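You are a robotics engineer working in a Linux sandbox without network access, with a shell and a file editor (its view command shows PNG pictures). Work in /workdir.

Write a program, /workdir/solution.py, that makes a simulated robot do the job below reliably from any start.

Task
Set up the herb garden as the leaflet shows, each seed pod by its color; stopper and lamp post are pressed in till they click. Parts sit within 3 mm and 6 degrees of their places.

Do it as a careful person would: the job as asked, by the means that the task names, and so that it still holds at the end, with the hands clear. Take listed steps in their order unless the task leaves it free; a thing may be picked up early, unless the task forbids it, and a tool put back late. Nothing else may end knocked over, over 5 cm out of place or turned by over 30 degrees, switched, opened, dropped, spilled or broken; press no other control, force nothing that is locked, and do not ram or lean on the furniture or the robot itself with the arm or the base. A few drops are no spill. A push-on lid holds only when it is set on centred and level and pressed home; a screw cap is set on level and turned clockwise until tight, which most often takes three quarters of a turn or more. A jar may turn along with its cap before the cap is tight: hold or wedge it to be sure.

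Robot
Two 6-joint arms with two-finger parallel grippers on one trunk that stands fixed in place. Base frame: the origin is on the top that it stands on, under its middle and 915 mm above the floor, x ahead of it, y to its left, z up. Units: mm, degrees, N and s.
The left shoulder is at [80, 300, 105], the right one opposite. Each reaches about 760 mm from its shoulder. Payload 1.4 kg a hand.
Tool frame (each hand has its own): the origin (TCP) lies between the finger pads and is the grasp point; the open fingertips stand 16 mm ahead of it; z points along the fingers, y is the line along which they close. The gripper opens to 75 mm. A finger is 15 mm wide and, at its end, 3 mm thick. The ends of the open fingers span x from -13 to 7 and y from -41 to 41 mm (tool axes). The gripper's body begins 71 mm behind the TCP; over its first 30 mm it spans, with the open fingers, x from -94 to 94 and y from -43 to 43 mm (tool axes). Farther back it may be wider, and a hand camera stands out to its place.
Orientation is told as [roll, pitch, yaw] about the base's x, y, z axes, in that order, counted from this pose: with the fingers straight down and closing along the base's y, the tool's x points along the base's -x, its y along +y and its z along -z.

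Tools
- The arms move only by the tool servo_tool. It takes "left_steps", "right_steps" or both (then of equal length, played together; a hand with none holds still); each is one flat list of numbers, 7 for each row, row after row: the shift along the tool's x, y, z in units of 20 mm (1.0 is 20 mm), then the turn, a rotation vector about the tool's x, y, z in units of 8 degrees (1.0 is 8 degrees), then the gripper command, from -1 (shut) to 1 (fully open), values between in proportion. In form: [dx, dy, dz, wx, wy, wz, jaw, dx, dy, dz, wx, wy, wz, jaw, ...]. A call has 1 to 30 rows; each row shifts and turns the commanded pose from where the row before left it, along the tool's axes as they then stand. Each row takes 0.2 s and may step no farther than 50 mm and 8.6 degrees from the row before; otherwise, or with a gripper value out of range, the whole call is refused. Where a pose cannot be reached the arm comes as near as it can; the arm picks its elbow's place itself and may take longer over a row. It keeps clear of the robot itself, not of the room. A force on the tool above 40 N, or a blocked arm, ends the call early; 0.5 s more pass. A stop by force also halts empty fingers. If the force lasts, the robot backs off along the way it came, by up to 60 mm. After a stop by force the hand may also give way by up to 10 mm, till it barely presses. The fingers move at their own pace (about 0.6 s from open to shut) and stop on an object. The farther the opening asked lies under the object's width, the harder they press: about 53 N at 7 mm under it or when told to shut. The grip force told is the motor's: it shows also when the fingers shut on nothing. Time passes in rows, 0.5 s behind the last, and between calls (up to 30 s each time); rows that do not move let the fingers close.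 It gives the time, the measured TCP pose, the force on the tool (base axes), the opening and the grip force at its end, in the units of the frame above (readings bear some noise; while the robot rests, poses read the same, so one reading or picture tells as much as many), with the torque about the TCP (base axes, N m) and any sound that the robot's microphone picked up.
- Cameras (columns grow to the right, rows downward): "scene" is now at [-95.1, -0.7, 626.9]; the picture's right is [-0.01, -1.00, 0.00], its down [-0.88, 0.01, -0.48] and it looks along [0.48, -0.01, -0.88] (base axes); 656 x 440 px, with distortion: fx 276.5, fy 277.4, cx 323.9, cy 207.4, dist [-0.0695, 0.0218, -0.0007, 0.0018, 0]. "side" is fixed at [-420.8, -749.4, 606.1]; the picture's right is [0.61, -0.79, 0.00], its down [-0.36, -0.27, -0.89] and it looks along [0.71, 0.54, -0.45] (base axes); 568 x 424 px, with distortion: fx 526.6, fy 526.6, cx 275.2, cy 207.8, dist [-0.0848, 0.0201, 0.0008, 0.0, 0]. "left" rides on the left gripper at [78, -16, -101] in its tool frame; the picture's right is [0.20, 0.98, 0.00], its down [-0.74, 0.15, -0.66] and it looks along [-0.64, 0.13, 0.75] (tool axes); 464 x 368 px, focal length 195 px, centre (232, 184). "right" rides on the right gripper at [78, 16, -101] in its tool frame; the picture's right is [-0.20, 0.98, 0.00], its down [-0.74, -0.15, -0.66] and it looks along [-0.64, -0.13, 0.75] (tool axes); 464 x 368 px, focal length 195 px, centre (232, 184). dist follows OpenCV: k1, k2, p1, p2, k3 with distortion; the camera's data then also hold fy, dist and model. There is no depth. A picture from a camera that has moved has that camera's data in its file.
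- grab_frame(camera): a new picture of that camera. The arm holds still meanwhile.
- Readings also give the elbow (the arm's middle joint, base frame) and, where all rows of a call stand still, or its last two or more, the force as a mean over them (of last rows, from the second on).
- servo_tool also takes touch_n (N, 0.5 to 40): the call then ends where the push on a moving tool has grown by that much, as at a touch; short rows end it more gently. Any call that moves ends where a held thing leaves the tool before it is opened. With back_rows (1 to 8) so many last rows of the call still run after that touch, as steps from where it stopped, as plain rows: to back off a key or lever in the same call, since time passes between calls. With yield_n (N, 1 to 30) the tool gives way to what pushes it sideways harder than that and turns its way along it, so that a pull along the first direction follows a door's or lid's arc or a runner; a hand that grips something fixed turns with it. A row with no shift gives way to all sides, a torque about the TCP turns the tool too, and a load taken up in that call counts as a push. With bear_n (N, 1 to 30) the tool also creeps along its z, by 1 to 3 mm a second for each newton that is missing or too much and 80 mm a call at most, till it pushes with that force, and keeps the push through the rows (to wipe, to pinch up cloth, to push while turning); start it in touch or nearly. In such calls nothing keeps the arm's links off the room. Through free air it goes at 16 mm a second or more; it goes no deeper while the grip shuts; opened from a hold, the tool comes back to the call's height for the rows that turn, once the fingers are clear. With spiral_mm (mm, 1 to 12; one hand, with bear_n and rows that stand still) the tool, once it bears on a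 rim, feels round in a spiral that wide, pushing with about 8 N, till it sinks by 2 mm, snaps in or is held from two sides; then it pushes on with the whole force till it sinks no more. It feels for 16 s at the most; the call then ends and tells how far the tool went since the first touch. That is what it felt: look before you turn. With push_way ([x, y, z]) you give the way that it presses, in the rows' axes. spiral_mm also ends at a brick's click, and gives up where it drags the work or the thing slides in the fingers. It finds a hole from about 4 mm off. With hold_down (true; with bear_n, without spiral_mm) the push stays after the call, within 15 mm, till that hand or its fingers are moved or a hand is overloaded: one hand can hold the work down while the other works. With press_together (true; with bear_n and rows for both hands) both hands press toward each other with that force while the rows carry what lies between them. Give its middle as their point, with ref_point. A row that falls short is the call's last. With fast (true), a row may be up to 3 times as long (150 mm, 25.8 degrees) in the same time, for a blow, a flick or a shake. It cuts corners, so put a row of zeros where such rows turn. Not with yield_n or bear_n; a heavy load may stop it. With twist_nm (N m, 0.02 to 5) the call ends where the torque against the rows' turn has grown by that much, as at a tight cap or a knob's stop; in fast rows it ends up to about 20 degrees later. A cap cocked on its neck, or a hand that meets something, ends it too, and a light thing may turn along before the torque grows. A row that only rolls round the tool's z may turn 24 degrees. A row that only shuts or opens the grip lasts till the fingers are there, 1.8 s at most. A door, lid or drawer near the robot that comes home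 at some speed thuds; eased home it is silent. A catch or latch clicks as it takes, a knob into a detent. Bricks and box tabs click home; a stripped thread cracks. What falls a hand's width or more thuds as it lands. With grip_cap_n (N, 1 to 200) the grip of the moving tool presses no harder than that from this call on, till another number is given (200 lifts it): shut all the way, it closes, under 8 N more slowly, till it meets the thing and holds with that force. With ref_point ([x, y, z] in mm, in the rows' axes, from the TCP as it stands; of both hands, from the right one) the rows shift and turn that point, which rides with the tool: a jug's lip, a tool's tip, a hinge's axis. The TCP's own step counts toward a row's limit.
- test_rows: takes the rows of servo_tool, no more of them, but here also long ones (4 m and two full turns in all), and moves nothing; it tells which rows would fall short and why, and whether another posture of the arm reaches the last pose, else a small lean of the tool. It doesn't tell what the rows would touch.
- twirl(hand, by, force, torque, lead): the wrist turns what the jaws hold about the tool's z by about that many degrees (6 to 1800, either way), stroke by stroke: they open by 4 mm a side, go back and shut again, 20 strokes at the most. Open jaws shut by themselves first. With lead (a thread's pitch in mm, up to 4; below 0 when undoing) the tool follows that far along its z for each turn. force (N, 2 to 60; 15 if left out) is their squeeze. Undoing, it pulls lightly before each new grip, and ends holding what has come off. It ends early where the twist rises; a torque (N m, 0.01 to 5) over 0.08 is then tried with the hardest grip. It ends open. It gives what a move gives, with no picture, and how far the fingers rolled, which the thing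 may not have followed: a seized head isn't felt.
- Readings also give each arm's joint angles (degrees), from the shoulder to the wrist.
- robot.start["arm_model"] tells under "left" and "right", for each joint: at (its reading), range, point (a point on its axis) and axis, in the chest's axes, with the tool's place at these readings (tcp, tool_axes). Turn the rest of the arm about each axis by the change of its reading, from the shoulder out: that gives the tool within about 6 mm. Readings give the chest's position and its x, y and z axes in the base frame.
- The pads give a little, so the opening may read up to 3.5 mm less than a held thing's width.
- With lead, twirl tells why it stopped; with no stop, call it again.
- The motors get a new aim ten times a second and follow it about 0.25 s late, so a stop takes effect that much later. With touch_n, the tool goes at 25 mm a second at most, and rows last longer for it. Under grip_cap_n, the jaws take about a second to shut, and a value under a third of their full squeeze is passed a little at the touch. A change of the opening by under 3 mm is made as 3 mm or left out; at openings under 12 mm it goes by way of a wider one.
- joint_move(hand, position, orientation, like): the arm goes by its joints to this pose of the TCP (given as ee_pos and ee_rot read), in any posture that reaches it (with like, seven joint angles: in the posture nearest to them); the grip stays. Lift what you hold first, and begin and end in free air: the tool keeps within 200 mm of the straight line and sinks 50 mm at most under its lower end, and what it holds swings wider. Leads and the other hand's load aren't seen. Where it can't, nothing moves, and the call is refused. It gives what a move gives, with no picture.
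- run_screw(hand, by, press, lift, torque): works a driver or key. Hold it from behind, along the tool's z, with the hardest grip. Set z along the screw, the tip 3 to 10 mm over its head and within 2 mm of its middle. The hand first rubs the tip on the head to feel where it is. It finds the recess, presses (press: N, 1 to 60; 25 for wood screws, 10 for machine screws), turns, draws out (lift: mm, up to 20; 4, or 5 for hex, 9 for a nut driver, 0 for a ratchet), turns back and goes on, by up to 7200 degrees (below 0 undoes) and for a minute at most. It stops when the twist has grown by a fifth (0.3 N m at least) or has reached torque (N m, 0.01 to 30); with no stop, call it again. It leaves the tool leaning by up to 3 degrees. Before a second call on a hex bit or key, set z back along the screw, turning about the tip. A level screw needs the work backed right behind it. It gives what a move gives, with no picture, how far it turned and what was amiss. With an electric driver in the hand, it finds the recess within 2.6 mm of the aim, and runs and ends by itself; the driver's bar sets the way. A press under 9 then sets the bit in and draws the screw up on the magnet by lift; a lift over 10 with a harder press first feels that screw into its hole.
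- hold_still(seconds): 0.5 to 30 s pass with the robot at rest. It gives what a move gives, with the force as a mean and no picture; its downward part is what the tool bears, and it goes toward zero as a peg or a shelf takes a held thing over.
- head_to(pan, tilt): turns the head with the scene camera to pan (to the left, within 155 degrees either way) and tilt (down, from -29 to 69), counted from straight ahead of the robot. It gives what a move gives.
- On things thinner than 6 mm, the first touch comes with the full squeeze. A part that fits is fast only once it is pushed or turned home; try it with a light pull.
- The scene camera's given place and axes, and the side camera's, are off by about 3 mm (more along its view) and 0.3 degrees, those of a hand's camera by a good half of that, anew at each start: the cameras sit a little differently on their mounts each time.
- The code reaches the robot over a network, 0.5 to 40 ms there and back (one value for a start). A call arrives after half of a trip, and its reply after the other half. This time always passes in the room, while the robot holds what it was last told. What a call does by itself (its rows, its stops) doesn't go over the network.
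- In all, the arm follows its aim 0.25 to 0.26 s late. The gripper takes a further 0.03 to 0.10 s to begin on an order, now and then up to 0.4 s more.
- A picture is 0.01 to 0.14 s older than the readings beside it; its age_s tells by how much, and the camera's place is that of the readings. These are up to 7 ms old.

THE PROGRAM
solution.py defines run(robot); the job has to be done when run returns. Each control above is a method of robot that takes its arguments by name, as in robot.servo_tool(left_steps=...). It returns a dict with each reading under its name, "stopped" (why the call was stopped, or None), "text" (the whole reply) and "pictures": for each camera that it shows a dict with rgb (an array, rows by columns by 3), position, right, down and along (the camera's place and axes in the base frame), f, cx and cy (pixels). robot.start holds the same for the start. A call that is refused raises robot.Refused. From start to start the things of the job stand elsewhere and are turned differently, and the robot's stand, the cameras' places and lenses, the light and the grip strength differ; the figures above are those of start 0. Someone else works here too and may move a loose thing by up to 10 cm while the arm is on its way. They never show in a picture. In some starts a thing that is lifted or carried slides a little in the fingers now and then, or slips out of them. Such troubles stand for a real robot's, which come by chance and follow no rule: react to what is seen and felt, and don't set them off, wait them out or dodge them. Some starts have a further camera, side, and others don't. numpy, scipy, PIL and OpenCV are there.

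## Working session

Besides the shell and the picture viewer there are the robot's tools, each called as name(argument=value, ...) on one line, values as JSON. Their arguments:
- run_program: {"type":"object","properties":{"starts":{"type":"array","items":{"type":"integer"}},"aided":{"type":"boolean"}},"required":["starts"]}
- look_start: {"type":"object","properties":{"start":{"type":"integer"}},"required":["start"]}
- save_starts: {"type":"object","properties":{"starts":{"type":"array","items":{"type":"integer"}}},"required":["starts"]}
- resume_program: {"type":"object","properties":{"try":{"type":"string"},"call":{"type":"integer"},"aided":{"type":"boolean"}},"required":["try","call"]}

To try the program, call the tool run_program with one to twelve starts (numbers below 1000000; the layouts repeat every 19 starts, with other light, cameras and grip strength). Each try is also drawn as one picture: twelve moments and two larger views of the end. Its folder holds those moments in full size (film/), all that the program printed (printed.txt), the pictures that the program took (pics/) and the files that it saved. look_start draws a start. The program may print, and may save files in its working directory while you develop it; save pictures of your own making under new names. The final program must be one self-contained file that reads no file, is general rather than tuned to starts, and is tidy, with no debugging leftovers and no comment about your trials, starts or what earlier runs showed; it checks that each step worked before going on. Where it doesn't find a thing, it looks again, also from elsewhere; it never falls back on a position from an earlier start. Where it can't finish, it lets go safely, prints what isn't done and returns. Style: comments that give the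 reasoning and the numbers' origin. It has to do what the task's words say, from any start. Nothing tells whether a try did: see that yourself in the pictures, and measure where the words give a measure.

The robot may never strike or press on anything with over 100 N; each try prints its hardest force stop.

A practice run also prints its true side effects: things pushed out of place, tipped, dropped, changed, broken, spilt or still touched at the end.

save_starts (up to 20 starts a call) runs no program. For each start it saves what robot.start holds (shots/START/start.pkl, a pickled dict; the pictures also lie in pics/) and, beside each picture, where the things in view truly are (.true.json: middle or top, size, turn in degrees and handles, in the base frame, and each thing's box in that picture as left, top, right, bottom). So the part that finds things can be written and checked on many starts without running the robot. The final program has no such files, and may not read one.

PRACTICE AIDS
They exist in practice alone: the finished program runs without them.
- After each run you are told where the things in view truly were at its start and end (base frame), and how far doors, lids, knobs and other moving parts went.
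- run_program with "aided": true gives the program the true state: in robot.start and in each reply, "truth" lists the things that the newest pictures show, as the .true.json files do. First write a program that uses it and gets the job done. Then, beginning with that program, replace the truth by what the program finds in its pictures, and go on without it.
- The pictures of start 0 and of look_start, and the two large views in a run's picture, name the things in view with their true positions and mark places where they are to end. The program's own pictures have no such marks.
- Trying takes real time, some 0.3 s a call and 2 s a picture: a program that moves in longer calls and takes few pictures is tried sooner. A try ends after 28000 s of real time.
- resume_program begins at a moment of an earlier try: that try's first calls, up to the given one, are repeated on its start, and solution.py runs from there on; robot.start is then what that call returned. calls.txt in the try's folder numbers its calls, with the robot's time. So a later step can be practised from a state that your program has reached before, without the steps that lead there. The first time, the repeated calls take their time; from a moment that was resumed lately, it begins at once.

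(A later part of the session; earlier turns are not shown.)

View /workdir/v/d0.png

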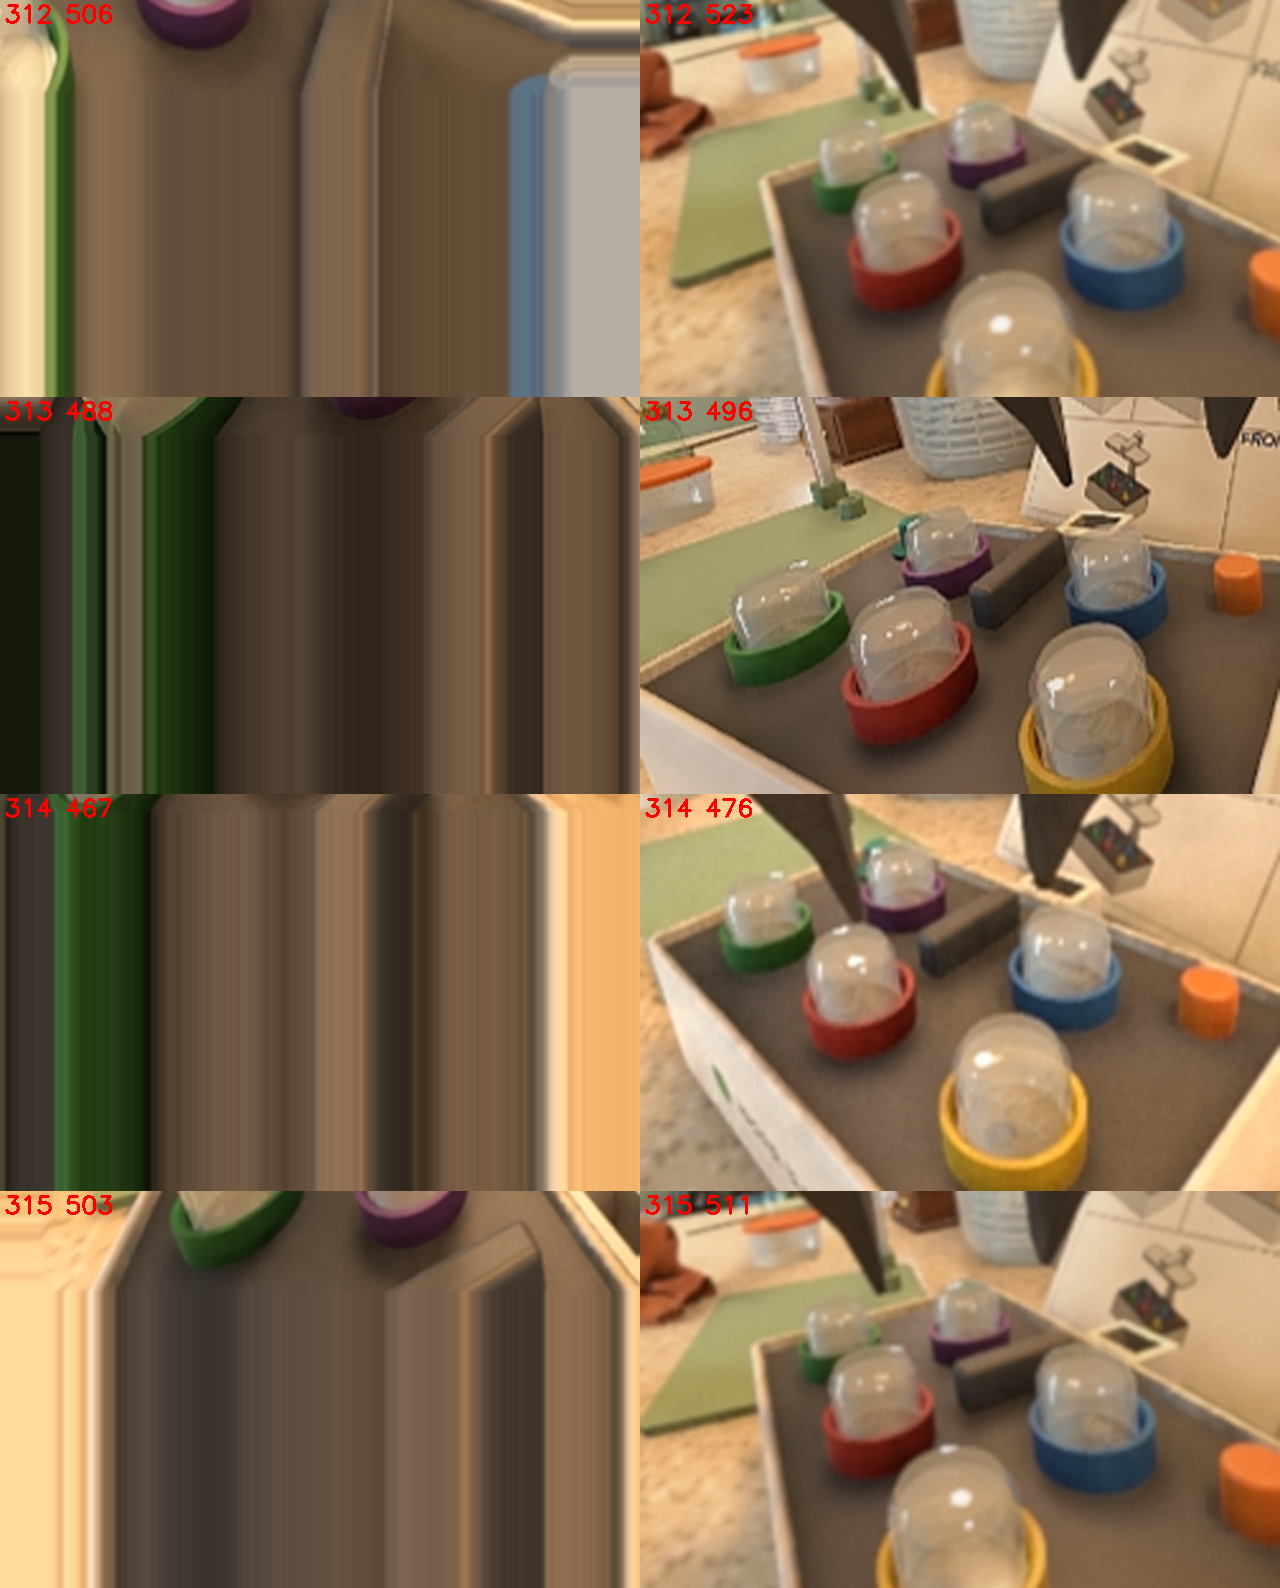

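View /workdir/v/d1.png

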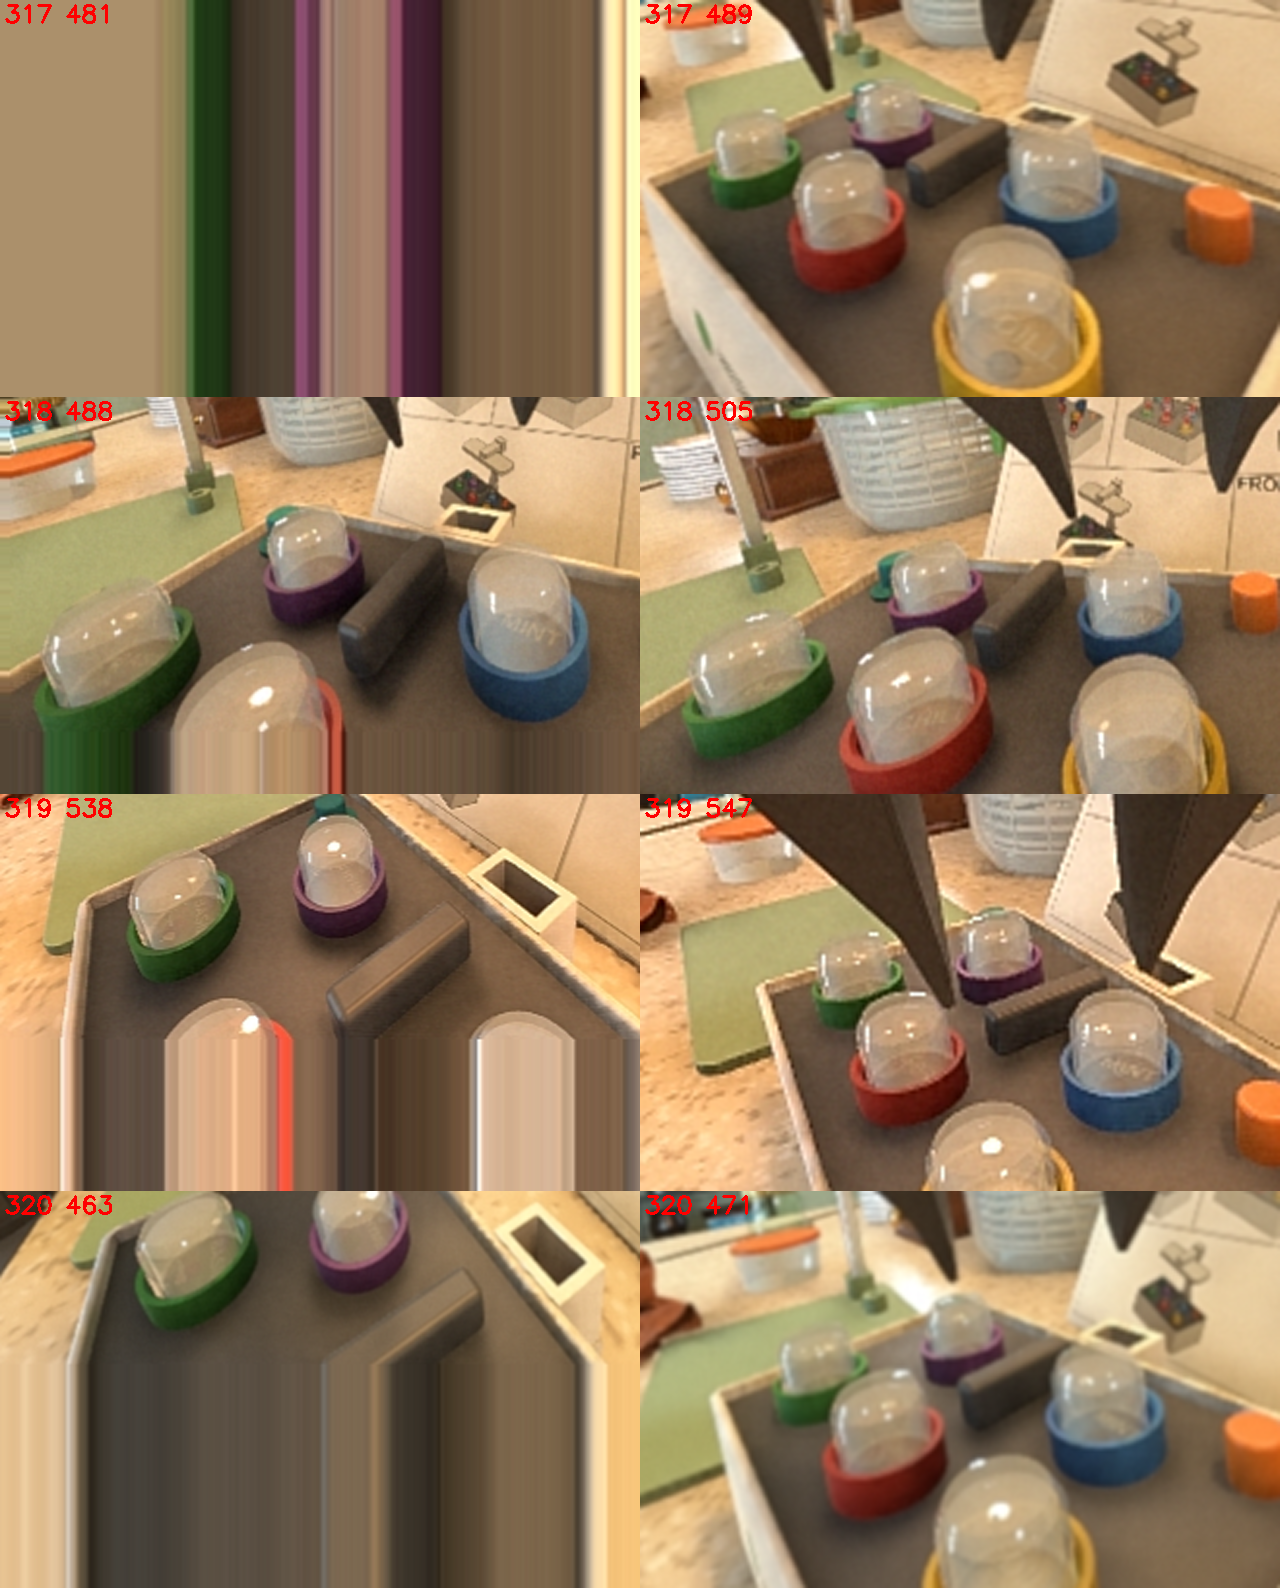

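View /workdir/v/d2.png

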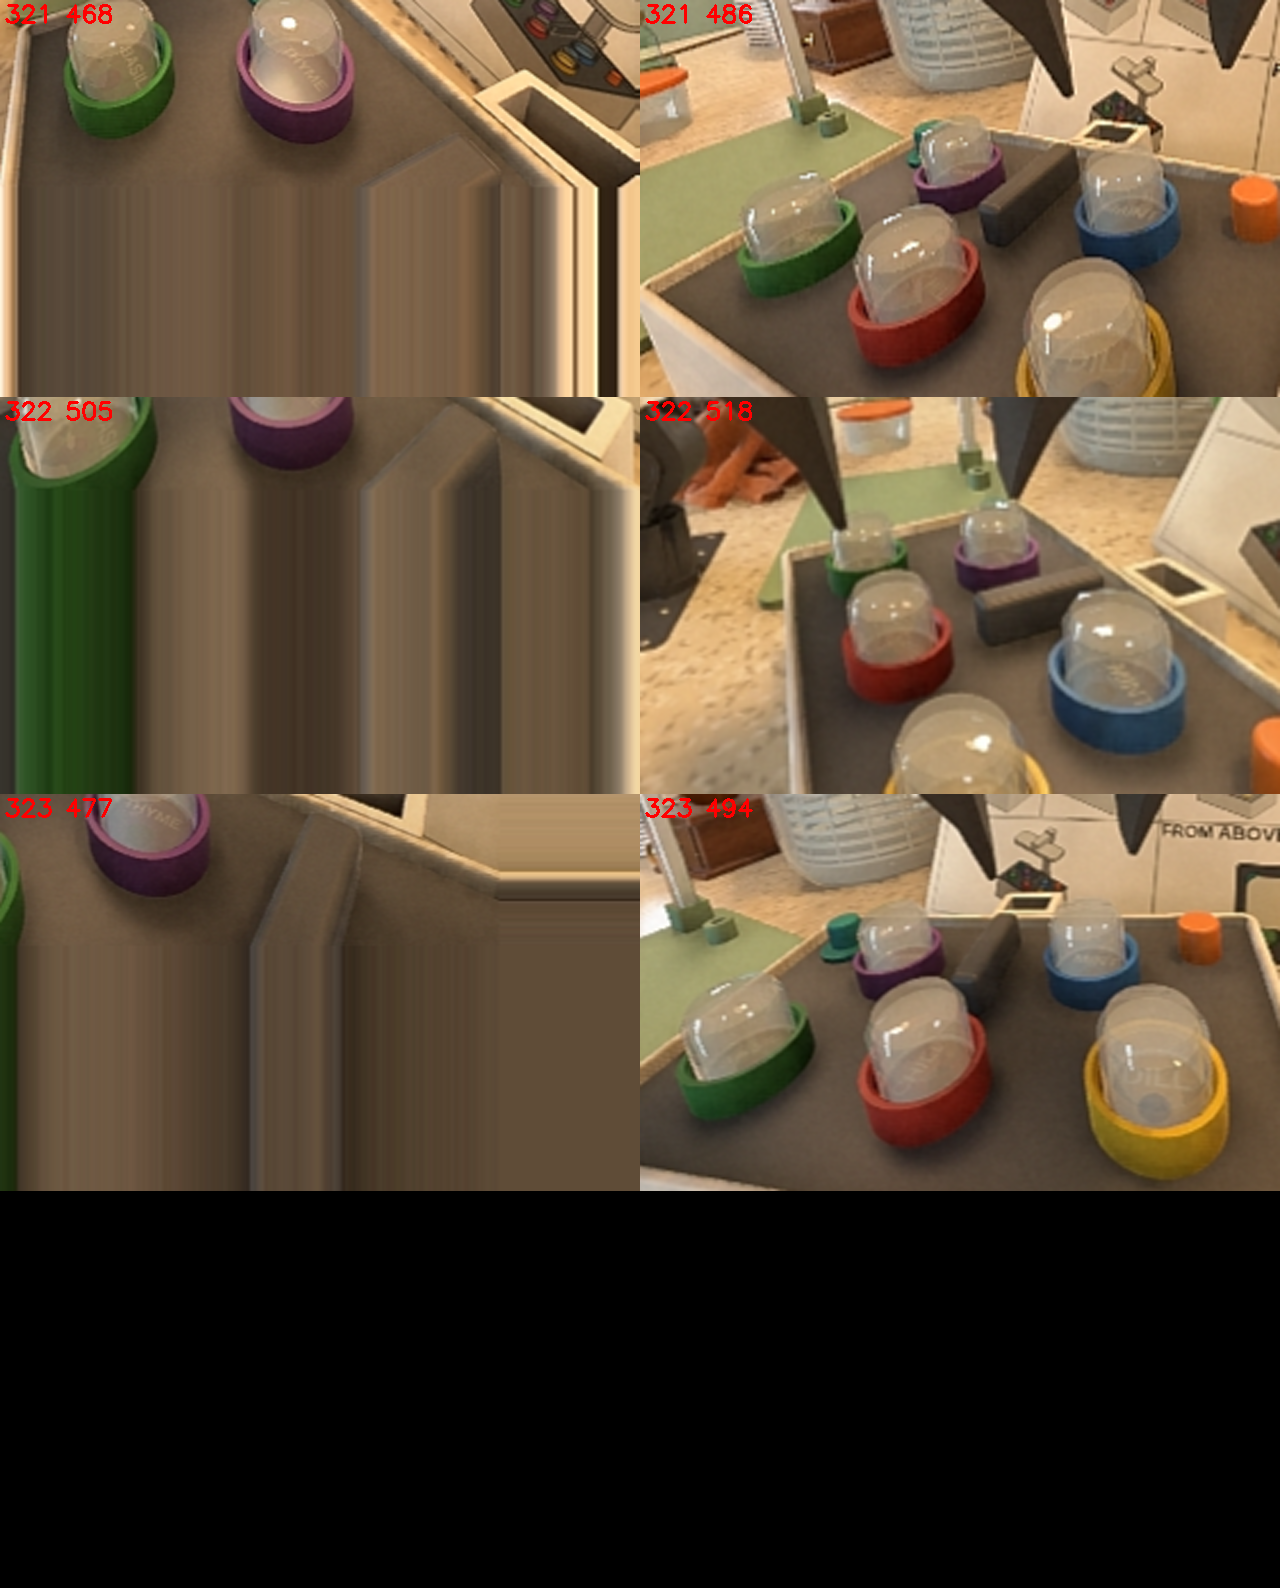

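```bash
cd /workdir && cat > dev/t106.py <<'E'
import glob,os,cv2,numpy as np
tiles=[]
for s in (312,313,314,315,317,318,319,320,321,322,323):
    f=sorted(glob.glob('runs/053_start%d/pics/*_left.png'%s))[-1]
    im=cv2.resize(cv2.imread(f)[::-1,::-1],(520,412),interpolation=cv2.INTER_CUBIC); cv2.putText(im,'%d %s'%(s,os.path.basename(f)[:3]),(4,22),0,.8,(0,0,255),2); tiles.append(im)
tiles.append(cv2.resize(cv2.imread(sorted(glob.glob('runs/053_start323/film/*.png'))[-1]),(520,412)))
cv2.imwrite('v/e.png',np.vstack([np.hstack(tiles[i:i+3]) for i in range(0,12,3)]))
E
python dev/t106.py && ls -la v/e.png; grep -n -i -w 'open(\|pickle\|truth\|trial\|trials\|debug\|todo\|imwrite\|imread' solution.py; grep -n '^import\|^from' solution.py; grep -n -i '#.*\(start [0-9]\|earlier run\|runs\b\)' solution.py; cmp solution.py dev/solution_053.py && echo unchanged
```

```text
-rw-r--r-- 1 agent agent 4239382 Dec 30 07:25 v/e.png
14:import contextlib
15:import functools
16:import itertools
17:from typing import NamedTuple
19:import cv2
20:import numpy as np
21:from scipy.spatial import ConvexHull
22:from scipy.spatial.transform import Rotation
1384:# the wrist runs into its limit when it points straight down from high up. Square parts have about a
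unchanged
```

View /workdir/v/e.png

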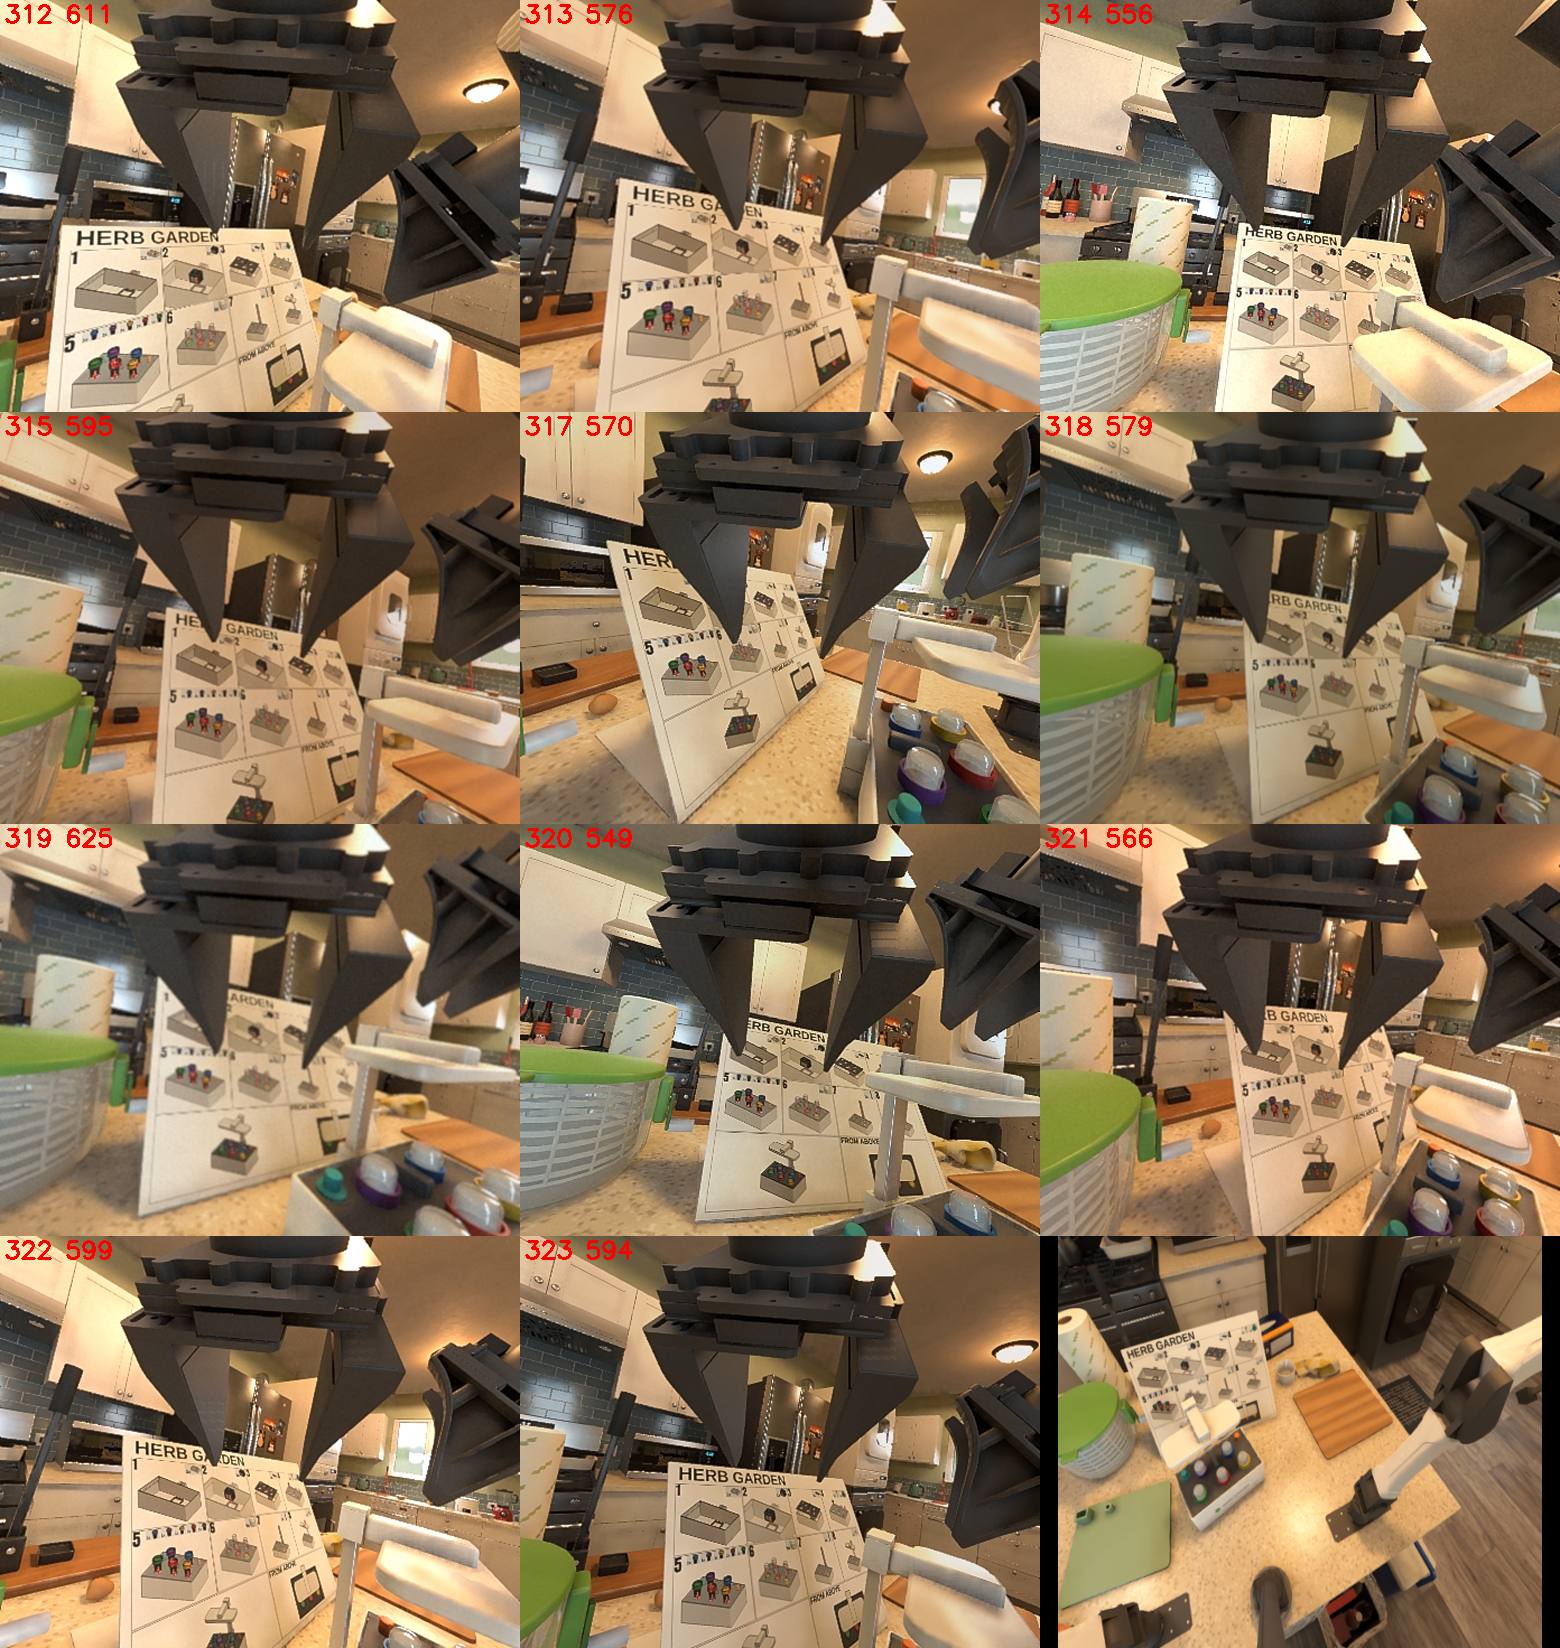

